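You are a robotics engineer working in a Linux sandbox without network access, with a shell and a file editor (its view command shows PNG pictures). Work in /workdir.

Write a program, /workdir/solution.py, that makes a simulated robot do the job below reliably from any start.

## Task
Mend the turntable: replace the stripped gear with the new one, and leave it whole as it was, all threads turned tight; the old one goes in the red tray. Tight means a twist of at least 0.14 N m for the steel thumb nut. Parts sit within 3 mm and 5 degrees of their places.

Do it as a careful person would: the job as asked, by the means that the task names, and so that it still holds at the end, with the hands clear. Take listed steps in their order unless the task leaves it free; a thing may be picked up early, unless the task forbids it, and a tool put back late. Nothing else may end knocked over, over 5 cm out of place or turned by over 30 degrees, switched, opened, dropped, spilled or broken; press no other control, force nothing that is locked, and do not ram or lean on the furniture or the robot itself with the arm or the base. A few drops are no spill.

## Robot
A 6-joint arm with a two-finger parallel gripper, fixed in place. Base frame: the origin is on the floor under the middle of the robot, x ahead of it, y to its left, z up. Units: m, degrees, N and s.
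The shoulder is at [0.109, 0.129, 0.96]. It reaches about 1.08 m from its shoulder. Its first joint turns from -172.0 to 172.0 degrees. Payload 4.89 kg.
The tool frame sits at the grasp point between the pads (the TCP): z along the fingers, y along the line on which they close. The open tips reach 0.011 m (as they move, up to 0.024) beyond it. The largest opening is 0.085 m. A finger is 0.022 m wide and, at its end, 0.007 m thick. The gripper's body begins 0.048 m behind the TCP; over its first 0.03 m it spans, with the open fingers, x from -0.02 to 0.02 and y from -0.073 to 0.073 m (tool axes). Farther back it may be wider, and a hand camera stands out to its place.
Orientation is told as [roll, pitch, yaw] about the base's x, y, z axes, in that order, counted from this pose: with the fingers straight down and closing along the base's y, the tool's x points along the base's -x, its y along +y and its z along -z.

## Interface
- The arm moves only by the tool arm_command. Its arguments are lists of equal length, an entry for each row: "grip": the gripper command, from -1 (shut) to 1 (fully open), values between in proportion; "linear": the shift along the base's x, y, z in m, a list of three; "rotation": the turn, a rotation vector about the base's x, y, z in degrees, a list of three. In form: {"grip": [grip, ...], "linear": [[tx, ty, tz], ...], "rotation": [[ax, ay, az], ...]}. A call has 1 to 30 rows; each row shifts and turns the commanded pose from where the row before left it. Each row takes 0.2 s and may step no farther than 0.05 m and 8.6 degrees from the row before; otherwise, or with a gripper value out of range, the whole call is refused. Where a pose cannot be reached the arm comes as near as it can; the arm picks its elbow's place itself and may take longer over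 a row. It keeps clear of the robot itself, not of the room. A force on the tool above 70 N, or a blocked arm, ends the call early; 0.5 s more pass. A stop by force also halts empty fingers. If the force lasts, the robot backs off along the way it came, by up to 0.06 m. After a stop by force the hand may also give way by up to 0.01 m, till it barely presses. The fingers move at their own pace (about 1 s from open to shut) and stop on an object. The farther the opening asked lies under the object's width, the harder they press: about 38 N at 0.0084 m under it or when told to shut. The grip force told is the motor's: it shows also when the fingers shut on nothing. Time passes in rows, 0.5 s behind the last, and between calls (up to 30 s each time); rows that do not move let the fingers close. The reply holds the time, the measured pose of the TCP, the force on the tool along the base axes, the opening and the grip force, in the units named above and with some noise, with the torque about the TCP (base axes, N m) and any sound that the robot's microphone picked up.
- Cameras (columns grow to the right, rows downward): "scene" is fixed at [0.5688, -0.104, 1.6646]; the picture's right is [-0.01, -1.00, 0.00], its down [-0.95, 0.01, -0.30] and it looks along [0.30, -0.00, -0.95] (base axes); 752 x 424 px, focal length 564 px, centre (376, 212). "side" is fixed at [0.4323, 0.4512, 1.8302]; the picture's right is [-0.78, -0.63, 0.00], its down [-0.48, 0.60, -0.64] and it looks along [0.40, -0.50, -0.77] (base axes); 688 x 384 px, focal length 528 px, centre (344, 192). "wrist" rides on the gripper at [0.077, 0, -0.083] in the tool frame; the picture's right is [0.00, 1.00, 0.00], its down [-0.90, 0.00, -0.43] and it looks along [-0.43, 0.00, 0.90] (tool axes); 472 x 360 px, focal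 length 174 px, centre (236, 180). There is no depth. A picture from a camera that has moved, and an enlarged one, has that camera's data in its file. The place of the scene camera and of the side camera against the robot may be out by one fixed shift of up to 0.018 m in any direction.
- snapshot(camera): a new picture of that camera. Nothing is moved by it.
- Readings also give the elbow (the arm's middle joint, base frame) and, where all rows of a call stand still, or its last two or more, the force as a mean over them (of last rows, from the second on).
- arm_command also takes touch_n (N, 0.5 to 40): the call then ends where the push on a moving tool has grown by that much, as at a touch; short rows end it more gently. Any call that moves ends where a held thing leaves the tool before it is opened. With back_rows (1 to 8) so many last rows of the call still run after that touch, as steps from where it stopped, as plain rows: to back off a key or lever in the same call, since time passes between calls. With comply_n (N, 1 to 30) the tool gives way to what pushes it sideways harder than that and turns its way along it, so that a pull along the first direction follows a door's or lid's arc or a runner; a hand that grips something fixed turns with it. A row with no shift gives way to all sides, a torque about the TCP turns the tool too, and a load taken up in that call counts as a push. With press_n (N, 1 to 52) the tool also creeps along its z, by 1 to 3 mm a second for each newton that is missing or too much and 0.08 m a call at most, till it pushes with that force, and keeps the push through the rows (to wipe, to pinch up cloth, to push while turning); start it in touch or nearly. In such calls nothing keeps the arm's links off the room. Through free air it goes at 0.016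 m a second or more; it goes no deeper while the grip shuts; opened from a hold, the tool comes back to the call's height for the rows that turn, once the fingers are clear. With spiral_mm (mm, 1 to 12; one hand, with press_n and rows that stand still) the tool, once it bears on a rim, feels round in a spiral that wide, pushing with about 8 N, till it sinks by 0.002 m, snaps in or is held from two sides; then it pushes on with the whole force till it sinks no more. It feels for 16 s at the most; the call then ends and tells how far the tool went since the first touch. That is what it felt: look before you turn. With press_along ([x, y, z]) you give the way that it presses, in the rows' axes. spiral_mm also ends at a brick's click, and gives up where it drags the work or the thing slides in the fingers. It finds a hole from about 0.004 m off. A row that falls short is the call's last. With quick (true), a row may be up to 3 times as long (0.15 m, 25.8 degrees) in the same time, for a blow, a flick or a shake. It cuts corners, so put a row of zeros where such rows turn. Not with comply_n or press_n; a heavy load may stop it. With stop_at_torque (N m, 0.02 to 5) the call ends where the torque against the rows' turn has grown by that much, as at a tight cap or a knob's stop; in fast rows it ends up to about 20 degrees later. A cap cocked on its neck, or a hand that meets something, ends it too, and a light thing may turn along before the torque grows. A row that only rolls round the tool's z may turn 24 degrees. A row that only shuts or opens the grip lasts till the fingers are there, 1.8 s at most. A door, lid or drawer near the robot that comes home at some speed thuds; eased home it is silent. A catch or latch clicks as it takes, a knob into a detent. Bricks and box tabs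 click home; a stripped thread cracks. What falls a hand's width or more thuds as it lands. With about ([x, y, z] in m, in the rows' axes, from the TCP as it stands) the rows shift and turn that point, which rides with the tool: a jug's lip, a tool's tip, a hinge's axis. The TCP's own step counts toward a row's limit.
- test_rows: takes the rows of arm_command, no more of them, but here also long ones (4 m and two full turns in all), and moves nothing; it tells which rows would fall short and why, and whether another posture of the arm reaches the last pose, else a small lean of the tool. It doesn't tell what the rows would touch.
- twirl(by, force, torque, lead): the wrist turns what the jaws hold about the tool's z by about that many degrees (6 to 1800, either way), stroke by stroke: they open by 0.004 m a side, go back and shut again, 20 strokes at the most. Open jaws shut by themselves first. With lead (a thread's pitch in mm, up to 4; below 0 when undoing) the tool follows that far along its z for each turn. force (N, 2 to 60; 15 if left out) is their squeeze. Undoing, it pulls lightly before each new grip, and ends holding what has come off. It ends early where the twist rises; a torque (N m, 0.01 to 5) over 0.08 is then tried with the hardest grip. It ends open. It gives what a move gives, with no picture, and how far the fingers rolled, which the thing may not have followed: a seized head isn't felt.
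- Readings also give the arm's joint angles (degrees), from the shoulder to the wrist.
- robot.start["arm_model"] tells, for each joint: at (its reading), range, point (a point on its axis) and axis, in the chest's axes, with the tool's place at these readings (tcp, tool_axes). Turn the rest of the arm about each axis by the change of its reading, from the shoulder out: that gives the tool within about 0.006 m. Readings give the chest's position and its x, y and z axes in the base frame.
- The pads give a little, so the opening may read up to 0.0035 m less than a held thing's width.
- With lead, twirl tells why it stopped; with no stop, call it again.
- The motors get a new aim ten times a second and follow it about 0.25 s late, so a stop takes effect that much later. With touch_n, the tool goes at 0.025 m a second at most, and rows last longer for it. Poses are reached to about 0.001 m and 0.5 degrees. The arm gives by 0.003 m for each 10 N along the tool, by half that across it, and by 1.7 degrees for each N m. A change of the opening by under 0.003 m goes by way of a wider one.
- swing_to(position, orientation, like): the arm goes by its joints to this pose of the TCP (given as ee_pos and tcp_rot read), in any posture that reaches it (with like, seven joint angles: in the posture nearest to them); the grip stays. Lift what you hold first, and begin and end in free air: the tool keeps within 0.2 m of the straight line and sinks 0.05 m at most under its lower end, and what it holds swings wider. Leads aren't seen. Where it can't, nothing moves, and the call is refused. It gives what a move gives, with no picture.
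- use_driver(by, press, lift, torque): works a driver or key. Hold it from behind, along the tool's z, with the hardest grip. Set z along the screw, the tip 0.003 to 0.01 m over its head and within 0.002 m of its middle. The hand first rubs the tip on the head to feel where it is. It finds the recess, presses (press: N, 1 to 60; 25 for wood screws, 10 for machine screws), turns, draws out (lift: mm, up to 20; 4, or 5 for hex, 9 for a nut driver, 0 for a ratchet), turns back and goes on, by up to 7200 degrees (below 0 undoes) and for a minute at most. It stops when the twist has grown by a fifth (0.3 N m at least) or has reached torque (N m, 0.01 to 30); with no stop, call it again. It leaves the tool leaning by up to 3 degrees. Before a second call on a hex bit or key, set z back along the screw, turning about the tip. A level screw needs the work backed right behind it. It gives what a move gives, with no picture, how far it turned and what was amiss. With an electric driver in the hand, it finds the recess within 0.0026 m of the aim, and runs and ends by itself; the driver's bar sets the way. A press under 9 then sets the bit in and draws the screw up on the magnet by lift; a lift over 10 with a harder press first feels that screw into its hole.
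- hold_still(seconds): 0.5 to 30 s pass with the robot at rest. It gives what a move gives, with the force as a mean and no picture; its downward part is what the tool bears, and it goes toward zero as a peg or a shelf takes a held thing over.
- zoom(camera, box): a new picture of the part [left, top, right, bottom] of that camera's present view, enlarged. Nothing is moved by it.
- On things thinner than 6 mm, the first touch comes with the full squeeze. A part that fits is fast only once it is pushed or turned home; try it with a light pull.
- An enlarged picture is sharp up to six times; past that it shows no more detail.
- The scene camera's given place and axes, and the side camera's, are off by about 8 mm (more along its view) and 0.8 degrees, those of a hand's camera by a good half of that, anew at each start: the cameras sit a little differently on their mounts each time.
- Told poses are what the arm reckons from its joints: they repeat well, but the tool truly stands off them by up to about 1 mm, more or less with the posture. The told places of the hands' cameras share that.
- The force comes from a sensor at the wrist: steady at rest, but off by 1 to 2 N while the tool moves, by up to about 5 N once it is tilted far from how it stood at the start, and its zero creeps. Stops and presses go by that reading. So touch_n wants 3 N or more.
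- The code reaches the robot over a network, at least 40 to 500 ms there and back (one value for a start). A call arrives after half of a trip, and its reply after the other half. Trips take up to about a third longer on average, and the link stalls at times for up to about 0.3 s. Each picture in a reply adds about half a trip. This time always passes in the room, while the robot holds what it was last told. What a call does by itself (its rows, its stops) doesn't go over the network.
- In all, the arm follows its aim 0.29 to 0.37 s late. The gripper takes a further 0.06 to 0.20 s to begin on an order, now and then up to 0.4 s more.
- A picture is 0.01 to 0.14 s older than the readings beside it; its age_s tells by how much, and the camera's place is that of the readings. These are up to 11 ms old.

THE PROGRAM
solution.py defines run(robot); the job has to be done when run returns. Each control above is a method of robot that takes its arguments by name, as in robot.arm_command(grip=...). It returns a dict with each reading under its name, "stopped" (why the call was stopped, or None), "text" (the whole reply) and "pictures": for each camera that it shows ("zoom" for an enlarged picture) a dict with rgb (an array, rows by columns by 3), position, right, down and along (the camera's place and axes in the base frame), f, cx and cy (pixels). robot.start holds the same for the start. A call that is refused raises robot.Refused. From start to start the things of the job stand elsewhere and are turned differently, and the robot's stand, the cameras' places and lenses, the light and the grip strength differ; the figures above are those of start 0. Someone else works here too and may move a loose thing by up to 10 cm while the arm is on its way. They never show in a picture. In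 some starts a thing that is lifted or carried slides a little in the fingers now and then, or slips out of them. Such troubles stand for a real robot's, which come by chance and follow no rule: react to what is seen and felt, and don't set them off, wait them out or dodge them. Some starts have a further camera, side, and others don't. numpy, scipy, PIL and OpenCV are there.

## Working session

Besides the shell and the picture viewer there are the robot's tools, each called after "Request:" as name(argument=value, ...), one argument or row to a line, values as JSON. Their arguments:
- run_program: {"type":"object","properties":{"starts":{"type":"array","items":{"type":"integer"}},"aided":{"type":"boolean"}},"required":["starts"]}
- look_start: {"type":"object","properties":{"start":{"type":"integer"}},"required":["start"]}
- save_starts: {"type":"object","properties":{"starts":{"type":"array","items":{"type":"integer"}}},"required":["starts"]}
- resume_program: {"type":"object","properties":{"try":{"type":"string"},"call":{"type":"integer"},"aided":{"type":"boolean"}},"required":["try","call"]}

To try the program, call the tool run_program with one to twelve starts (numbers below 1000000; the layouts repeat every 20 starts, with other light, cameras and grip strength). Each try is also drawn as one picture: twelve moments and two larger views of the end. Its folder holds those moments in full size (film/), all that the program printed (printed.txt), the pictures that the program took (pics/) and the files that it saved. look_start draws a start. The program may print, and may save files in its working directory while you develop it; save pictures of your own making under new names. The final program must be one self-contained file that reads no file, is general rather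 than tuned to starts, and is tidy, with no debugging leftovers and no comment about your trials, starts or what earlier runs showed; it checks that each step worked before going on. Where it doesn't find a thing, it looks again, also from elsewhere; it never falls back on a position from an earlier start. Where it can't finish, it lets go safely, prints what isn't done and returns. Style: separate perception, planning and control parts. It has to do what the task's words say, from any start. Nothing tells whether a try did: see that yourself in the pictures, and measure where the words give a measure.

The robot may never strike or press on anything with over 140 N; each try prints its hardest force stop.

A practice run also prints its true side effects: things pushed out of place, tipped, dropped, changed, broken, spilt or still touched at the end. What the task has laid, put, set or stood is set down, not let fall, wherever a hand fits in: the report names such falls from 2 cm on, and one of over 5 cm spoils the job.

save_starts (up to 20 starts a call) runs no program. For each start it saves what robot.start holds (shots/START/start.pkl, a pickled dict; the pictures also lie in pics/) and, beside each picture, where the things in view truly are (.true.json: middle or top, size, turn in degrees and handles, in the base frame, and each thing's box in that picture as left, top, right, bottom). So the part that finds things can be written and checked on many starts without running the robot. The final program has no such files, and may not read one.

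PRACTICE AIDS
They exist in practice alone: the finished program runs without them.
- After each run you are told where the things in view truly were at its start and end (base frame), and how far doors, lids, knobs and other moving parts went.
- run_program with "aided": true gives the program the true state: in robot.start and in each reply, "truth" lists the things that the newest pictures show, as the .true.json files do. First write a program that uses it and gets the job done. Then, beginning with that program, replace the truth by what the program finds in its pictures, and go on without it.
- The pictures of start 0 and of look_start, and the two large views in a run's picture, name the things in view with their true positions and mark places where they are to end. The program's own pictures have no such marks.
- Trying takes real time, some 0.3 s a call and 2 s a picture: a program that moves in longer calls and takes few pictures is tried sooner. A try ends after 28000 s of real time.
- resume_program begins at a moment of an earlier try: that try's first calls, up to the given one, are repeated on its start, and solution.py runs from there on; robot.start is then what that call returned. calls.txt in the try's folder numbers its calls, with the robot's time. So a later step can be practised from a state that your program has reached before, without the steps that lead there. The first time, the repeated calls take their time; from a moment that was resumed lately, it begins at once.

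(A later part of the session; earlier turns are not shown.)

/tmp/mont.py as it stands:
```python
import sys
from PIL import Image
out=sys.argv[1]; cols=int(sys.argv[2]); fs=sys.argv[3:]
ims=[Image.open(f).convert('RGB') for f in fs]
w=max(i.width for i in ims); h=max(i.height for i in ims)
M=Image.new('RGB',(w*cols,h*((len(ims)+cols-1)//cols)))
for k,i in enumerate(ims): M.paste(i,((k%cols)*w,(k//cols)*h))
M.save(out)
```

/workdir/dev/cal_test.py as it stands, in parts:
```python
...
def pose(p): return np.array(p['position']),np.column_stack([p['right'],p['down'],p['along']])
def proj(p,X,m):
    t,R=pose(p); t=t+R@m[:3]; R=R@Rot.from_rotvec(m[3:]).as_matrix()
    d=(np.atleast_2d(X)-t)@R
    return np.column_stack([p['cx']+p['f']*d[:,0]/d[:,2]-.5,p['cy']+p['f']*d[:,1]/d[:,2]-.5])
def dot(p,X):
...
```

```bash
cd /workdir; cat > dev/cal_diag.py <<'EOF'
import sys; sys.path.insert(0,'dev')
from cal_test import *
from scipy.ndimage import map_coordinates
np.set_printoptions(precision=2,suppress=True,linewidth=170)
# overlay check + per view residual with true motor position
for s in range(12):
    L=pickle.load(open(f'runs/010_start{s}/calib.pkl','rb'))
    mt=[t for t in L[2][4] if t['name']=='turntable motor'][0]['centre']; X=np.array([mt[0],mt[1]+0.0003,0.821])
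    obs=[]
    for l in L:
        if l[0]!='zoom': continue
        d=dot(l[1],X)
        if d: obs.append((l[1],)+d+(l[2],l[3]))
    def res(q): return np.concatenate([(proj(o[0],X,q[:6])[0]-o[1])/o[2]*1e3 for o in obs]+[q[:3]/0.05,q[3:6]/0.08])
    r=least_squares(res,np.zeros(6),x_scale=1e-3)
    print(s,'t',r.x[:3]*1e3,'r',np.degrees(r.x[3:6]),r.fun[:-6])
    if s in(0,9):
        for o in obs:
            t,R=pose(o[0]); Rt=Rot.from_euler('xyz',o[4],degrees=True).as_matrix()@np.diag([-1,1,-1])
            print('     told cam in tool',Rt.T@(t-o[3])*1e3,Rot.from_matrix(Rt.T@R).as_euler('zyx',degrees=True),o[3],o[4],o[0]['age_s'])
EOF
python3 dev/cal_diag.py
```

```text
0 t [-3.67  0.03 -6.8 ] r [ 0.04  0.65 -0.87] [ 0.02  0.19 -0.03  0.04 -0.36 -0.18  0.48 -0.08  0.03 -0.09 -0.14  0.11]
     told cam in tool [ 78.1  -0.7 -83. ] [ 90.02 -25.51  -0.02] [0.8703, -0.0799, 0.8901] [0.0, 0.0, 0.0] 0.088
     told cam in tool [ 77.7    1.42 -83.  ] [ 90.04 -25.51   0.  ] [0.8397, -0.0308, 0.8803] [-0.1, 0.0, 89.9] 0.074
     told cam in tool [ 77.99  -0.37 -83.64] [ 89.98 -25.44  -0.04] [0.8401, -0.0804, 0.8699] [0.2, -19.9, 0.3] 0.07
     told cam in tool [ 76.41  -1.16 -82.96] [ 90.07 -25.49   0.1 ] [0.8396, -0.1298, 0.8798] [-0.2, -0.2, -90.2] 0.076
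     told cam in tool [ 76.3   -1.25 -83.03] [ 90.05 -25.41  -0.  ] [0.8405, -0.1099, 0.9306] [-0.1, 0.2, -89.7] 0.072
     told cam in tool [ 75.69   0.26 -83.03] [ 89.98 -25.48   0.01] [0.809, -0.0799, 0.8895] [-0.2, -0.1, -170.1] 0.091
1 t [-0.19  1.42 -6.3 ] r [-0.38 -0.34  1.22] [-0.11  0.15  0.03  0.14  0.15 -0.4  -0.22  0.48 -0.09 -0.12  0.25 -0.26]
2 t [-3.47  3.18 10.27] r [ 0.8  -0.2   0.04] [ 0.03  0.01 -0.03 -0.08 -0.14  0.12  0.26 -0.29  0.05 -0.   -0.17  0.24]
3 t [-0.46  0.33  9.65] r [ 0.69 -0.23 -0.09] [ 0.02  0.06 -0.06 -0.26  0.28  0.17 -0.15 -0.35 -0.01  0.09 -0.08  0.29]
4 t [-1.48  2.93  1.77] r [-0.15  0.6   0.57] [ 0.15  0.13  0.    0.05 -0.19 -0.16  0.02  0.14 -0.05 -0.08  0.07 -0.08]
5 t [ 1.95  0.66 -5.29] r [-0.52  0.32 -0.36] [ 0.04 -0.   -0.07 -0.03  0.07 -0.07 -0.05  0.03  0.02  0.07]
6 t [-2.13 -2.18 -1.5 ] r [ 0.24  0.46 -1.39] [ 0.03 -0.04 -0.11 -0.05 -0.31  0.01  0.65 -0.13  0.06 -0.03 -0.34  0.25]
7 t [  0.44   2.46 -10.63] r [ 0.11 -0.11  0.05] [-0.01 -0.08 -0.16 -0.14  0.42  0.07 -0.27 -0.02 -0.13  0.04  0.15  0.12]
8 t [ 4.06 -0.03  3.03] r [ 0.49 -0.39  0.54] [ 0.14 -0.14  0.05 -0.02  0.07  0.33 -0.33 -0.24 -0.04  0.09  0.12 -0.02]
9 t [ 2.13 -2.63  3.89] r [ 0.51 -0.67  1.03] [ 0.06 -0.21 -0.08  0.12  0.06  0.15 -0.12 -0.08 -0.18  0.02  0.28 -0.01]
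     told cam in tool [ 75.5    0.08 -83.  ] [ 90.02 -25.49   0.05] [0.7203, -0.0296, 0.8907] [0.1, 0.0, 0.1] 0.111
     told cam in tool [ 77.1   -1.25 -83.  ] [ 89.99 -25.51  -0.04] [0.6894, 0.0201, 0.8797] [-0.1, 0.0, 89.7] 0.116
     told cam in tool [ 76.09   0.13 -82.47] [ 89.96 -25.43   0.03] [0.6907, -0.0302, 0.8699] [-0.2, -20.1, 0.3] 0.088
     told cam in tool [ 77.06   1.26 -83.13] [ 89.99 -25.56   0.09] [0.6889, -0.0797, 0.8799] [0.2, -0.1, -90.1] 0.087
     told cam in tool [ 76.9    1.13 -83.41] [ 89.99 -25.48   0.05] [0.6904, -0.0605, 0.9297] [-0.3, 0.0, -90.1] 0.11
     told cam in tool [ 78.57   0.1  -82.96] [ 89.97 -25.54  -0.04] [0.66, -0.0307, 0.8898] [0.1, 0.1, -169.9] 0.098
10 t [ 4.34  2.06 11.99] r [ 0.45 -0.26  0.8 ] [ 0.47  0.15 -0.08 -0.33  0.24  0.25 -0.5  -0.37 -0.24  0.13  0.11  0.19]
11 t [ 3.83 -0.15  1.66] r [-0.45  0.28 -1.24] [-0.15  0.18  0.16  0.16 -0.3  -0.25  0.24  0.22  0.2  -0.1  -0.15 -0.21]
```

```bash
cd /workdir && ls -la . dev runs && cat dev/lib0.py
```

```text
.:
total 40
drwxr-xr-x  7 agent agent 4096 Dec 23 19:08 .
drwxr-xr-x 22 root  root  4096 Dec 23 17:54 ..
drwxr-xr-x  2 agent agent 4096 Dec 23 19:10 dev
drwxr-xr-x  2 agent agent 4096 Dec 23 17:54 pics
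drwxr-xr-x 23 agent agent 4096 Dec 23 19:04 runs
drwxr-xr-x 22 agent agent 4096 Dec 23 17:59 shots
-rw-r--r--  1 agent agent 5357 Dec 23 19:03 solution.py
drwxr-xr-x  3 agent agent 4096 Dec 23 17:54 start0

dev:
total 24
drwxr-xr-x 2 agent agent 4096 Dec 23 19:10 .
drwxr-xr-x 7 agent agent 4096 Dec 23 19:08 ..
-rw-r--r-- 1 agent agent 1061 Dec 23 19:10 cal_diag.py
-rw-r--r-- 1 agent agent 2137 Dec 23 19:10 cal_test.py
-rw-r--r-- 1 agent agent 1996 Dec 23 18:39 ex_common.py
-rw-r--r-- 1 agent agent 2850 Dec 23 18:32 lib0.py

runs:
total 92
drwxr-xr-x 23 agent agent 4096 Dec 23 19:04 .
drwxr-xr-x  7 agent agent 4096 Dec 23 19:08 ..
drwxr-xr-x  4 agent agent 4096 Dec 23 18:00 002_start0
drwxr-xr-x  4 agent agent 4096 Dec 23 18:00 002_start1
drwxr-xr-x  4 agent agent 4096 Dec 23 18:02 003_start0
drwxr-xr-x  4 agent agent 4096 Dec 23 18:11 004_start0
drwxr-xr-x  4 agent agent 4096 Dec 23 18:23 005_start0
drwxr-xr-x  4 agent agent 4096 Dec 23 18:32 006_start0
drwxr-xr-x  4 agent agent 4096 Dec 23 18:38 007_start0
drwxr-xr-x  4 agent agent 4096 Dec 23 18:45 008_start0
drwxr-xr-x  4 agent agent 4096 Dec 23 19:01 009_start0
drwxr-xr-x  4 agent agent 4096 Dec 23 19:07 010_start0
drwxr-xr-x  4 agent agent 4096 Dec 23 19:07 010_start1
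drwxr-xr-x  4 agent agent 4096 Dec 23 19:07 010_start10
drwxr-xr-x  4 agent agent 4096 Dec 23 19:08 010_start11
drwxr-xr-x  4 agent agent 4096 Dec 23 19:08 010_start2
drwxr-xr-x  4 agent agent 4096 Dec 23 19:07 010_start3
drwxr-xr-x  4 agent agent 4096 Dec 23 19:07 010_start4
drwxr-xr-x  4 agent agent 4096 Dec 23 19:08 010_start5
drwxr-xr-x  4 agent agent 4096 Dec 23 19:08 010_start6
drwxr-xr-x  4 agent agent 4096 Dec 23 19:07 010_start7
drwxr-xr-x  4 agent agent 4096 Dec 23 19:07 010_start8
drwxr-xr-x  4 agent agent 4096 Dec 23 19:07 010_start9
import numpy as np, pickle, time, math
from scipy.spatial.transform import Rotation as Rot
R0=np.diag([-1.,1,-1])
STD=('time','ee_pos','tcp_rot','ft_force','moment','gripper_width','gripper_force','joint angles','elbow','chest position','chest axes',"joints allow a turn about the tool's z of")
def proj(p,X):
    d=np.array(X)-p['position']; z=d@p['along']
    return p['cx']+p['f']*(d@p['right'])/z, p['cy']+p['f']*(d@p['down'])/z
def tip(w): return 0.011+math.sqrt(0.0575**2-(w/2-0.0055)**2)-0.044-0.0005
def G(w): return max(-1,min(1,w/0.0425-1))
class Arm:
    def __init__(s,robot):
        s.r=robot; s.last=robot.start; s.g=1.0 if s.last['gripper_force']<5 else -1
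        if s.g>0: s.g=G(s.last['gripper_width'])
    @property
    def p(s): return np.array(s.last['ee_pos'])
    @property
    def R(s): return Rot.from_euler('xyz',s.last['tcp_rot'],degrees=True)
    def show(s,tag=''):
        r=s.last
        print(tag,'t',r['time'],'pos',r['ee_pos'],'rot',r['tcp_rot'],'F',r['ft_force'],'M',r['moment'],'w',r['gripper_width'],r['gripper_force'],'stop',r['stopped'],[l for l in r['text'].split('\n') if l.split(':')[0] not in STD])
    def rel(s,d=(0,0,0),rv=(0,0,0),g=None,step=0.045,hold=0,**kw):
        d=np.array(d,float); rv=np.array(rv,float)
        if g is not None: s.g=g
        n=int(max(1,math.ceil(np.linalg.norm(d)/step),math.ceil(np.linalg.norm(rv)/8.4)))
        k=n
        while k>0:
            m=min(k,30-hold); k-=m; h=hold if k==0 else 0
            s.last=s.r.arm_command(grip=[s.g]*(m+h),linear=[(d/n).tolist()]*m+[[0,0,0]]*h,rotation=[(rv/n).tolist()]*m+[[0,0,0]]*h,**kw)
            if s.last['stopped']: break
        return s.last
    def go(s,p=None,rot=None,fine=False,**kw):
        p=s.p if p is None else np.array(p,float)
        R=s.R if rot is None else Rot.from_euler('xyz',rot if np.ndim(rot) else [0,0,rot],degrees=True)
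        s.rel(p-s.p,(R*s.R.inv()).as_rotvec(degrees=True),**kw)
        if fine:
            for k in range(3):
                if np.linalg.norm(p-s.p)<0.00025: break
                s.rel(p-s.p,(R*s.R.inv()).as_rotvec(degrees=True))
        return s.last
    def grip(s,g): return s.rel(g=g)
    def snap(s,cam='wrist'):
        r=s.r.snapshot(camera=cam); s.T=r.get('truth'); return r['pictures'][cam]
    def zoom(s,X,half=40,cam='wrist',pic=None):
        if pic is None: pic=s.snap(cam)
        u,v=proj(pic,X); H,W=pic['rgb'].shape[:2]
        hh=half*H/W
        return s.r.zoom(camera=cam,box=[max(0,int(u-half)),max(0,int(v-hh)),min(W,int(u+half)),min(H,int(v+hh))])['pictures']['zoom']
    def tr(s,*names):
        for t in s.T or []:
            if any(n in t['name'] for n in names): print('    truth',t['name'],t.get('centre'),t.get('yaw'),t.get('tilt'),t.get('foot_top_z'))
def truth(r):
    T={}
    for t in r['truth']: T.setdefault(t['name'],t)
    return T
```

```bash
cd /workdir && cat dev/ex_common.py dev/cal_test.py dev/cal_diag.py && cat solution.py | tail -80
```

```text
def mk(robot):
    a=Arm(robot); B=np.array([0.84,-0.08,0])
    P=lambda x,y,z: B+[x,y,z]
    def take(name,xy,w,ztip,lift,yaw=-90,zs=0.87):
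        a.go([a.p[0],a.p[1],zs]); a.go(P(*xy,zs),yaw,g=G(w+0.014),fine=True)
        a.go(P(*xy,ztip+tip(w)),yaw,fine=True)
        a.grip(-1); a.show(name+' gripped')
        a.rel([0,0,0.004],step=0.001,hold=2); a.show('pull')
        a.rel([0,0,lift],step=0.008,hold=2); a.show('lifted'); a.zoom(a.p+[0,0,-0.02],60); a.tr(name)
    def put(name,xy,w,z,yaw=-90):
        a.go(P(*xy,a.p[2]),yaw,step=0.03); a.go(P(*xy,z+0.004),yaw,fine=True); a.rel([0,0,-0.008],step=0.001,touch_n=4); a.show('put')
        a.grip(G(w+0.014)); a.rel([0,0,0.04]); a.snap(); a.tr(name)
    def fit(name,xy,w,z,drop,yaw=-90,**kw):
        a.go(P(*xy,a.p[2]),yaw,step=0.03); a.go(P(*xy,z+drop),yaw,fine=True); a.zoom(a.p+[0,0,-0.02],60)
        a.rel([0,0,-drop-0.003],step=0.002,touch_n=5); a.show('fit'); print('   left',a.p[2]-z)
        a.last=robot.arm_command(grip=[a.g]*5,linear=[[0,0,0]]*5,rotation=[[0,0,0]]*5,press_n=10,**kw); a.show('press'); print('   left',a.p[2]-z)
        a.grip(G(w+0.010)); a.rel([0,0,0.04]); a.zoom(a.p+[0,0,-0.06],45); a.tr(name)
    return a,P,take,put,fit
def lean(az,tilt):
    return (Rot.from_euler('z',az,degrees=True)*Rot.from_euler('y',-tilt,degrees=True)).as_euler('xyz',degrees=True)
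def fit2(a,P,name,xy,w,z,drop,yaw=-90,release=True):
    robot=a.r
    a.go(P(*xy,a.p[2]),yaw,step=0.03); a.go(P(*xy,z+drop),yaw,fine=True); a.show('above')
    for k in range(4):
        a.rel([0,0,z-a.p[2]-0.003],step=0.002,touch_n=5); a.show('fit'); print('   left',a.p[2]-z)
        if a.p[2]-z<0.0012: break
        a.last=robot.arm_command(grip=[a.g]*3,linear=[[0,0,0]]*3,rotation=[[0,0,0]]*3,press_n=8,spiral_mm=3); a.show('spiral'); print('   left',a.p[2]-z)
    a.zoom(a.p+[0,0,-0.02],60); a.tr(name)
    if a.p[2]-z>0.0012: raise SystemExit
    if release: a.grip(G(w+0.010)); a.rel([0,0,0.04]); a.zoom(a.p+[0,0,-0.06],45); a.tr(name)
import pickle,numpy as np,cv2,sys
from scipy.optimize import least_squares
from scipy.spatial.transform import Rotation as Rot
def pose(p): return np.array(p['position']),np.column_stack([p['right'],p['down'],p['along']])
def proj(p,X,m):
    t,R=pose(p); t=t+R@m[:3]; R=R@Rot.from_rotvec(m[3:]).as_matrix()
    d=(np.atleast_2d(X)-t)@R
    return np.column_stack([p['cx']+p['f']*d[:,0]/d[:,2]-.5,p['cy']+p['f']*d[:,1]/d[:,2]-.5])
def dot(p,X):
    im=p['rgb'].astype(np.float32)+8
    red=(im[...,0]-im[...,1])/(im[...,0]+im[...,1])
    u,v=proj(p,X,np.zeros(6))[0]; sc=p['f']/((X-p['position'])@p['along'])
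    m=((red>0.25)&(im[...,1]<1.35*im[...,2])&(im[...,0]>90)).astype(np.uint8)
    cs,h=cv2.findContours(m,cv2.RETR_CCOMP,cv2.CHAIN_APPROX_NONE)
    best=None
    for c,k in zip(cs,h[0]):
        if k[3]<0 or len(c)<8: continue
        A=cv2.contourArea(c)/sc**2/np.pi; cc=c[:,0].mean(0)
        if not 0.002**2<A<0.005**2: continue
        d=np.hypot(*(cc-[u,v]))/sc
        if d<0.02 and (best is None or d<best[0]): best=(d,cc,np.sqrt(A))
    if best is None: return None
    cc=best[1]; yy,xx=np.mgrid[:360,:472]; r=np.hypot(xx-cc[0],yy-cc[1])/sc
    g=im[...,1]; lo=np.median(g[(r>0.005)&(r<0.007)]); hi=np.median(g[r<0.002])
    w=np.clip(((g-lo)/(hi-lo)-0.2)/0.6,0,1)*(r<0.0055)
    return np.array([(w*xx).sum(),(w*yy).sum()])/w.sum(),sc
if __name__=='__main__':
  np.set_printoptions(precision=2,suppress=True,linewidth=150)
  for s in range(12):
    L=pickle.load(open(f'runs/010_start{s}/calib.pkl','rb'))
    mt=[t for t in L[2][4] if t['name']=='turntable motor'][0]['centre']; X=np.array([mt[0],mt[1],0.821])
    obs=[]
    for l in L:
        if l[0]!='zoom': continue
        d=dot(l[1],X)
        if d: obs.append((l[1],)+d)
    def res(q): return np.concatenate([(proj(p,q[6:],q[:6])[0]-uv)/sc*1e4 for p,uv,sc in obs]+[q[:3]/0.005,q[3:6]/0.008])
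    r=least_squares(res,np.r_[np.zeros(6),X],x_scale=1e-3)
    sd=np.sqrt(np.diag(np.linalg.inv(r.jac.T@r.jac)))
    print(s,len(obs),'t',r.x[:3]*1e3,'r',np.degrees(r.x[3:6]),'X',(r.x[6:]-X)*1e3,'rms mm',round(np.sqrt(np.mean(r.fun[:-6]**2))/10,3),'sd',sd[6:]*1e3)
import sys; sys.path.insert(0,'dev')
from cal_test import *
from scipy.ndimage import map_coordinates
np.set_printoptions(precision=2,suppress=True,linewidth=170)
# overlay check + per view residual with true motor position
for s in range(12):
    L=pickle.load(open(f'runs/010_start{s}/calib.pkl','rb'))
    mt=[t for t in L[2][4] if t['name']=='turntable motor'][0]['centre']; X=np.array([mt[0],mt[1]+0.0003,0.821])
    obs=[]
    for l in L:
        if l[0]!='zoom': continue
        d=dot(l[1],X)
        if d: obs.append((l[1],)+d+(l[2],l[3]))
    def res(q): return np.concatenate([(proj(o[0],X,q[:6])[0]-o[1])/o[2]*1e3 for o in obs]+[q[:3]/0.05,q[3:6]/0.08])
    r=least_squares(res,np.zeros(6),x_scale=1e-3)
    print(s,'t',r.x[:3]*1e3,'r',np.degrees(r.x[3:6]),r.fun[:-6])
    if s in(0,9):
        for o in obs:
            t,R=pose(o[0]); Rt=Rot.from_euler('xyz',o[4],degrees=True).as_matrix()@np.diag([-1,1,-1])
            print('     told cam in tool',Rt.T@(t-o[3])*1e3,Rot.from_matrix(Rt.T@R).as_euler('zyx',degrees=True),o[3],o[4],o[0]['age_s'])
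    @property
    def p(s): return np.array(s.last['ee_pos'])
    @property
    def R(s): return Rot.from_euler('xyz',s.last['tcp_rot'],degrees=True)
    def show(s,tag=''):
        r=s.last
        print(tag,'t',r['time'],'pos',r['ee_pos'],'rot',r['tcp_rot'],'F',r['ft_force'],'M',r['moment'],'w',r['gripper_width'],r['gripper_force'],'stop',r['stopped'],[l for l in r['text'].split('\n') if l.split(':')[0] not in STD])
    def rel(s,d=(0,0,0),rv=(0,0,0),g=None,step=0.045,hold=0,**kw):
        d=np.array(d,float); rv=np.array(rv,float)
        if g is not None: s.g=g
        n=int(max(1,math.ceil(np.linalg.norm(d)/step),math.ceil(np.linalg.norm(rv)/8.4)))
        k=n
        while k>0:
            m=min(k,30-hold); k-=m; h=hold if k==0 else 0
            s.last=s.r.arm_command(grip=[s.g]*(m+h),linear=[(d/n).tolist()]*m+[[0,0,0]]*h,rotation=[(rv/n).tolist()]*m+[[0,0,0]]*h,**kw)
            if s.last['stopped']: break
        return s.last
    def go(s,p=None,rot=None,fine=False,**kw):
        p=s.p if p is None else np.array(p,float)
        R=s.R if rot is None else Rot.from_euler('xyz',rot if np.ndim(rot) else [0,0,rot],degrees=True)
        s.rel(p-s.p,(R*s.R.inv()).as_rotvec(degrees=True),**kw)
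        if fine:
            for k in range(3):
                if np.linalg.norm(p-s.p)<0.00025: break
                s.rel(p-s.p,(R*s.R.inv()).as_rotvec(degrees=True))
        return s.last
    def grip(s,g): return s.rel(g=g)
    def snap(s,cam='wrist'):
        r=s.r.snapshot(camera=cam); s.T=r.get('truth'); return r['pictures'][cam]
    def zoom(s,X,half=40,cam='wrist',pic=None):
        if pic is None: pic=s.snap(cam)
        u,v=proj(pic,X); H,W=pic['rgb'].shape[:2]
        hh=half*H/W
        return s.r.zoom(camera=cam,box=[max(0,int(u-half)),max(0,int(v-hh)),min(W,int(u+half)),min(H,int(v+hh))])['pictures']['zoom']
    def tr(s,*names):
        for t in s.T or []:
            if any(n in t['name'] for n in names): print('    truth',t['name'],t.get('centre'),t.get('yaw'),t.get('tilt'),t.get('foot_top_z'))
def truth(r):
    T={}
    for t in r['truth']: T.setdefault(t['name'],t)
    return T
def run(robot):
    T=truth(robot.start); a=Arm(robot); t0=time.time()
    c=np.array(T['stripped gear']['centre']); B=np.round((c+[0,-0.037,0])*100)/100; B[2]=0
    P=lambda x,y,z: B+[x,y,z]
    print('B',B,robot.start['arm_model']['point'][:2])
    log=[]
    def rec(tag,pic): log.append((tag,{k:v for k,v in pic.items()},a.last['ee_pos'],a.last['tcp_rot'],a.T))
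    a.go(P(0.04,-0.05,1.0),0,hold=2); rec('survey',a.snap())
    for p,r in [((0.03,0,0.89),[0,0,0]),((0,0.05,0.88),[0,0,90]),((0,0.0,0.87),[0,-20,0]),((0,-0.05,0.88),[0,0,-90]),((0,-0.03,0.93),[0,0,-90]),((-0.03,0,0.89),[0,0,-170])]:
        a.go(P(*p),r,hold=2); pic=a.snap(); rec('full',pic)
        C=np.array([proj(pic,P(x,y,z)) for x in(-.05,.05) for y in (-.118,.118) for z in (.74,.79)])
        lo=np.maximum(C.min(0),0); hi=np.minimum(C.max(0),[472,360])
        rec('zoom',robot.zoom(camera='wrist',box=[int(lo[0]),int(lo[1]),int(hi[0]),int(hi[1])])['pictures']['zoom'])
    pickle.dump(log,open('calib.pkl','wb'))
    def rel(name):
        pic=a.zoom(a.p+[0,0,-0.02],60)
        for t in a.T:
            if name in t['name']: print('    rel',name,np.round((np.array(t['centre'])-a.p)*1000,1),t['yaw'],t['tilt'])
            if t['name']=='new gear' or 'top' in t or 'rest' in t['name']: 
                k=t['name']; v=t.get('centre',t.get('top'))
                if seen.setdefault(k,v)!=v: print('MOVED',k,seen[k],v); seen[k]=v
    seen={k:t.get('centre',t.get('top')) for k,t in T.items()}
    def move(name,xy,w,ztip,xy2,z2):
        a.go([a.p[0],a.p[1],0.87]); a.go(P(*xy,0.87),-90,g=G(w+0.014)); rel(name)
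        a.go(P(*xy,ztip+tip(w)),-90,fine=True)
        a.grip(-1); rel(name)
        if a.last['gripper_width']<0.005: a.show('empty'); return True
        a.go([a.p[0],a.p[1],0.865],step=0.01); rel(name)
        if a.last['stopped']: a.show('lift'); return True
        a.go(P(*xy2,a.p[2]),step=0.03); rel(name)
        if a.last['stopped']: a.show('carry'); return True
        a.go(P(*xy2,z2+tip(w)+0.012)); rel(name)
        if a.last['stopped']: a.show('down'); return True
        a.rel([0,0,-0.016],step=0.002,touch_n=4); print('put',name,round(a.p[2]-z2-tip(w),4))
        a.grip(G(w+0.014))
    a.go(rot=-90)
    move('deck',(0,0.0375),0.03,0.8055,(0,0.2),0.7415) or move('disc',(0,0.0375),0.049,0.797,(-0.09,0.1),0.741) or move('deck',(0,0.2),0.03,0.7415,(-0.09,-0.03),0.7415) or move('disc',(-0.09,0.1),0.049,0.741,(0,0.2),0.741)
    a.go([a.p[0],a.p[1],0.92]); rel('d')
    print('real',time.time()-t0)
```

View /workdir/start0/pics/000_scene.png

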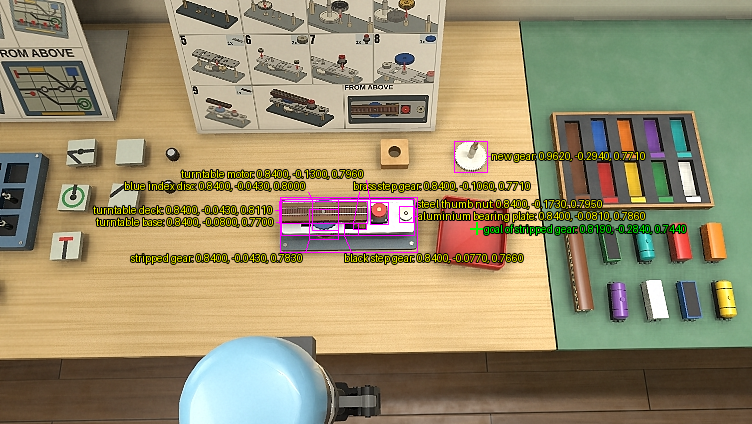

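```bash
cd /workdir && python3 dev/cal_diag.py; ls runs/010_start0/pics | head -50; python3 -c "
import pickle
s=pickle.load(open('shots/0/start.pkl','rb'))
print(s.keys()); print(s['arm_model']); print(s['text'])
for k,p in s['pictures'].items(): print(k,{a:b for a,b in p.items() if a!='rgb'})
"
```

```text
0 t [-3.67  0.03 -6.8 ] r [ 0.04  0.65 -0.87] [ 0.02  0.19 -0.03  0.04 -0.36 -0.18  0.48 -0.08  0.03 -0.09 -0.14  0.11]
     told cam in tool [ 78.1  -0.7 -83. ] [ 90.02 -25.51  -0.02] [0.8703, -0.0799, 0.8901] [0.0, 0.0, 0.0] 0.088
     told cam in tool [ 77.7    1.42 -83.  ] [ 90.04 -25.51   0.  ] [0.8397, -0.0308, 0.8803] [-0.1, 0.0, 89.9] 0.074
     told cam in tool [ 77.99  -0.37 -83.64] [ 89.98 -25.44  -0.04] [0.8401, -0.0804, 0.8699] [0.2, -19.9, 0.3] 0.07
     told cam in tool [ 76.41  -1.16 -82.96] [ 90.07 -25.49   0.1 ] [0.8396, -0.1298, 0.8798] [-0.2, -0.2, -90.2] 0.076
     told cam in tool [ 76.3   -1.25 -83.03] [ 90.05 -25.41  -0.  ] [0.8405, -0.1099, 0.9306] [-0.1, 0.2, -89.7] 0.072
     told cam in tool [ 75.69   0.26 -83.03] [ 89.98 -25.48   0.01] [0.809, -0.0799, 0.8895] [-0.2, -0.1, -170.1] 0.091
1 t [-0.19  1.42 -6.3 ] r [-0.38 -0.34  1.22] [-0.11  0.15  0.03  0.14  0.15 -0.4  -0.22  0.48 -0.09 -0.12  0.25 -0.26]
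2 t [-3.47  3.18 10.27] r [ 0.8  -0.2   0.04] [ 0.03  0.01 -0.03 -0.08 -0.14  0.12  0.26 -0.29  0.05 -0.   -0.17  0.24]
3 t [-0.46  0.33  9.65] r [ 0.69 -0.23 -0.09] [ 0.02  0.06 -0.06 -0.26  0.28  0.17 -0.15 -0.35 -0.01  0.09 -0.08  0.29]
4 t [-1.48  2.93  1.77] r [-0.15  0.6   0.57] [ 0.15  0.13  0.    0.05 -0.19 -0.16  0.02  0.14 -0.05 -0.08  0.07 -0.08]
5 t [ 1.95  0.66 -5.29] r [-0.52  0.32 -0.36] [ 0.04 -0.   -0.07 -0.03  0.07 -0.07 -0.05  0.03  0.02  0.07]
6 t [-2.13 -2.18 -1.5 ] r [ 0.24  0.46 -1.39] [ 0.03 -0.04 -0.11 -0.05 -0.31  0.01  0.65 -0.13  0.06 -0.03 -0.34  0.25]
7 t [  0.44   2.46 -10.63] r [ 0.11 -0.11  0.05] [-0.01 -0.08 -0.16 -0.14  0.42  0.07 -0.27 -0.02 -0.13  0.04  0.15  0.12]
8 t [ 4.06 -0.03  3.03] r [ 0.49 -0.39  0.54] [ 0.14 -0.14  0.05 -0.02  0.07  0.33 -0.33 -0.24 -0.04  0.09  0.12 -0.02]
9 t [ 2.13 -2.63  3.89] r [ 0.51 -0.67  1.03] [ 0.06 -0.21 -0.08  0.12  0.06  0.15 -0.12 -0.08 -0.18  0.02  0.28 -0.01]
     told cam in tool [ 75.5    0.08 -83.  ] [ 90.02 -25.49   0.05] [0.7203, -0.0296, 0.8907] [0.1, 0.0, 0.1] 0.111
     told cam in tool [ 77.1   -1.25 -83.  ] [ 89.99 -25.51  -0.04] [0.6894, 0.0201, 0.8797] [-0.1, 0.0, 89.7] 0.116
     told cam in tool [ 76.09   0.13 -82.47] [ 89.96 -25.43   0.03] [0.6907, -0.0302, 0.8699] [-0.2, -20.1, 0.3] 0.088
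     told cam in tool [ 77.06   1.26 -83.13] [ 89.99 -25.56   0.09] [0.6889, -0.0797, 0.8799] [0.2, -0.1, -90.1] 0.087
     told cam in tool [ 76.9    1.13 -83.41] [ 89.99 -25.48   0.05] [0.6904, -0.0605, 0.9297] [-0.3, 0.0, -90.1] 0.11
     told cam in tool [ 78.57   0.1  -82.96] [ 89.97 -25.54  -0.04] [0.66, -0.0307, 0.8898] [0.1, 0.1, -169.9] 0.098
10 t [ 4.34  2.06 11.99] r [ 0.45 -0.26  0.8 ] [ 0.47  0.15 -0.08 -0.33  0.24  0.25 -0.5  -0.37 -0.24  0.13  0.11  0.19]
11 t [ 3.83 -0.15  1.66] r [-0.45  0.28 -1.24] [-0.15  0.18  0.16  0.16 -0.3  -0.25  0.24  0.22  0.2  -0.1  -0.15 -0.21]
000_scene.json
000_scene.png
000_side.json
000_side.png
000_wrist.json
000_wrist.png
002_wrist.json
002_wrist.png
004_wrist.json
004_wrist.png
005_zoom.json
005_zoom.png
008_wrist.json
008_wrist.png
009_zoom.json
009_zoom.png
011_wrist.json
011_wrist.png
012_zoom.json
012_zoom.png
015_wrist.json
015_wrist.png
016_zoom.json
016_zoom.png
018_wrist.json
018_wrist.png
019_zoom.json
019_zoom.png
022_wrist.json
022_wrist.png
023_zoom.json
023_zoom.png
028_wrist.json
028_wrist.png
029_zoom.json
029_zoom.png
036_wrist.json
036_wrist.png
037_zoom.json
037_zoom.png
039_wrist.json
039_wrist.png
040_zoom.json
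040_zoom.png
042_wrist.json
042_wrist.png
043_zoom.json
043_zoom.png
046_wrist.json
046_wrist.png
dict_keys(['stopped', 'text', 'time', 'ee_pos', 'tcp_rot', 'ft_force', 'moment', 'gripper_width', 'gripper_force', 'joint angles', 'elbow', 'chest position', 'chest axes', 'pictures', 'arm_model'])
{'at': [-20.97, 0.39, 0.0, 104.21, 104.62, 89.99, -20.98], 'range': [[-170.0, 170.0], [-95.0, 112.0], [0.0, 0.0], [2.0, 164.0], [-66.0, 273.0], [-170.0, 170.0], [-175.0, 175.0]], 'point': [[0.06, 0.0, 0.0], [0.1094, 0.1289, 0.0], [0.1094, 0.1289, 0.0], [0.0652, 0.0055, 0.425], [0.4194, -0.1302, 0.3262], [0.4648, -0.0116, 0.3262], [0.5583, -0.0474, 0.2262]], 'axis': [[0.0, 0.0, 1.0], [0.3578, 0.9338, 0.0], [0.0, 0.0, 0.0], [0.3578, 0.9338, 0.0], [-0.3578, -0.9338, 0.0], [-0.9338, 0.3578, -0.0005], [0.0005, -0.0001, -1.0]], 'slides': [False, False, False, False, False, False, False], 'tcp': [0.5583, -0.0474, 0.0842], 'tool_axes': [[-1.0, -0.0002, -0.0005], [-0.0002, 1.0, -0.0001], [0.0005, -0.0001, -1.0]]}
time: 0.0
ee_pos: [0.5582, -0.0472, 1.0441]
tcp_rot: [0.0, 0.0, 0.0]
ft_force: [0.0, 0.0, 0.0]
moment: [0.0, 0.0, 0.0]
gripper_width: 0.0853
gripper_force: 0.0
joint angles: [-21.0, 0.4, 0.0, 104.2, 104.6, 90.0, -21.0]
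elbow: [0.065, 0.0061, 1.3851]
chest position: [0.0002, -0.0, 0.9599]
chest axes: [[1.0, 0.0, 0.0], [0.0, 1.0, 0.0], [0.0, 0.0, 1.0]]
scene {'position': array([ 0.5688, -0.104 ,  1.6646]), 'right': array([-0.015 , -0.9999,  0.    ]), 'down': array([-0.9527,  0.0143, -0.3035]), 'along': array([ 0.3034, -0.0046, -0.9528]), 'f': 564.4, 'cx': 376.0, 'cy': 212.0, 'age_s': 0.072}
wrist {'position': array([ 0.4802, -0.048 ,  1.1273]), 'right': array([5.e-04, 1.e+00, 4.e-04]), 'down': array([ 9.026e-01, -7.000e-04,  4.304e-01]), 'along': array([ 4.304e-01,  1.000e-04, -9.026e-01]), 'f': 173.7, 'cx': 236.0, 'cy': 180.0, 'age_s': 0.096}
side {'position': array([0.4323, 0.4512, 1.8302]), 'right': array([-0.7796, -0.6263,  0.    ]), 'down': array([-0.4799,  0.5973, -0.6425]), 'along': array([ 0.4024, -0.5009, -0.7662]), 'f': 527.5, 'cx': 344.0, 'cy': 192.0, 'age_s': 0.074}
```

```bash
cd /workdir && cat > dev/cal_test2.py <<'E'
import sys; sys.path.insert(0,'dev')
from cal_test import *
np.set_printoptions(precision=2,suppress=True,linewidth=170)
a=np.radians(25.5)
RM=np.column_stack([[0,1,0],[-np.cos(a),0,-np.sin(a)],[-np.sin(a),0,np.cos(a)]])
for s in range(12):
    L=pickle.load(open(f'runs/010_start{s}/calib.pkl','rb'))
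    mt=[t for t in L[2][4] if t['name']=='turntable motor'][0]['centre']; X=np.array([mt[0],mt[1]+0.0004,0.821])
    offs=[np.array(l[1]['position'])-l[2]-pose(l[1])[1]@RM.T@[0.077,0,-0.083] for l in L if l[0]=='zoom']
    o=np.mean(offs,0)
    obs=[]
    for l in L:
        if l[0]!='zoom': continue
        p=dict(l[1]); p['position']=p['position']-o
        d=dot(p,X)
        if d: obs.append((p,)+d)
    def res(q): return np.concatenate([(proj(p,q[6:],q[:6])[0]-uv)/sc*1e4 for p,uv,sc in obs]+[q[:3]/0.005,q[3:6]/0.008])
    r=least_squares(res,np.r_[np.zeros(6),X],x_scale=1e-3)
    sd=np.sqrt(np.diag(np.linalg.inv(r.jac.T@r.jac)))
    print(s,len(obs),'off',o*1e3,'sd',np.std(offs,0)*1e3,'X',(r.x[6:]-X)*1e3,'rms mm',round(np.sqrt(np.mean(r.fun[:-6]**2))/10,3),'sd',sd[6:]*1e3)
E
python3 dev/cal_test2.py; python3 /tmp/mont.py /tmp/m.png 3 runs/010_start0/pics/002_wrist.png runs/010_start0/pics/005_zoom.png runs/010_start0/pics/009_zoom.png runs/010_start0/pics/012_zoom.png runs/010_start0/pics/016_zoom.png runs/010_start0/pics/029_zoom.png runs/010_start0/pics/037_zoom.png runs/010_start0/pics/040_zoom.png runs/010_start0/pics/046_wrist.png; grep -h "gripped\|rel" runs/010_start0/printed.txt | head
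```

```text
0 6 off [-1.25 -0.55  0.01] sd [0.1  0.13 0.08] X [-0.05  0.03  0.86] rms mm 0.035 sd [0.23 0.31 0.8 ]
1 6 off [0.92 1.12 0.11] sd [0.14 0.28 0.26] X [ 0.2  -0.01  1.93] rms mm 0.047 sd [0.22 0.29 0.73]
2 6 off [-0.7  -0.94  0.09] sd [0.26 0.09 0.18] X [ 0.16 -0.13  0.24] rms mm 0.07 sd [0.22 0.28 0.71]
3 6 off [-0.2  -1.26  0.1 ] sd [0.13 0.13 0.05] X [ 0.61 -0.04  0.67] rms mm 0.102 sd [0.22 0.27 0.71]
4 6 off [0.35 1.1  0.01] sd [0.25 0.11 0.09] X [-0.21 -1.32  1.75] rms mm 0.073 sd [0.23 0.28 0.7 ]
5 5 off [-0.64  0.47 -0.1 ] sd [0.19 0.16 0.11] X [ 0.4  -0.69 -5.11] rms mm 0.045 sd [0.29 0.32 4.86]
6 6 off [-1.35 -0.19 -0.01] sd [0.24 0.17 0.2 ] X [-0.38 -0.52 -0.75] rms mm 0.108 sd [0.23 0.3  0.77]
7 6 off [ 1.16  0.29 -0.12] sd [0.22 0.26 0.23] X [-0.19 -0.32 -0.21] rms mm 0.088 sd [0.23 0.3  0.74]
8 6 off [ 1.3  -0.08  0.07] sd [0.14 0.18 0.22] X [-0.64 -0.59 -0.74] rms mm 0.059 sd [0.22 0.29 0.75]
9 6 off [1.23 0.   0.05] sd [0.21 0.08 0.21] X [-0.5  -0.06 -0.42] rms mm 0.101 sd [0.23 0.28 0.74]
10 6 off [ 0.43 -0.98 -0.02] sd [0.26 0.1  0.18] X [ 1.02 -1.11  2.94] rms mm 0.033 sd [0.23 0.27 0.73]
11 6 off [-0.58  0.67  0.06] sd [0.18 0.16 0.11] X [-0.51 -0.18  0.01] rms mm 0.094 sd [0.23 0.28 0.7 ]
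    rel deck [  0.3  -0.3 -58.2] -90.0 0
    rel deck [  0.2   0.1 -17.6] -90.0 0
    rel deck [ -0.1   0.2 -17.5] -90.0 0
    rel deck [  0.   -0.1 -18.2] -90.0 0
    rel deck [ -0.2  -0.3 -18. ] -90.0 0
    rel disc [  0.2  -0.2 -70.8] -90.0 0
    rel disc [  0.1   0.  -18.5] -90.0 0
    rel disc [  0.2  -0.2 -18.1] -90.0 0
    rel disc [ -0.2  -0.3 -18. ] -90.0 0
    rel disc [ -0.1  -0.3 -18.6] -90.0 0
```

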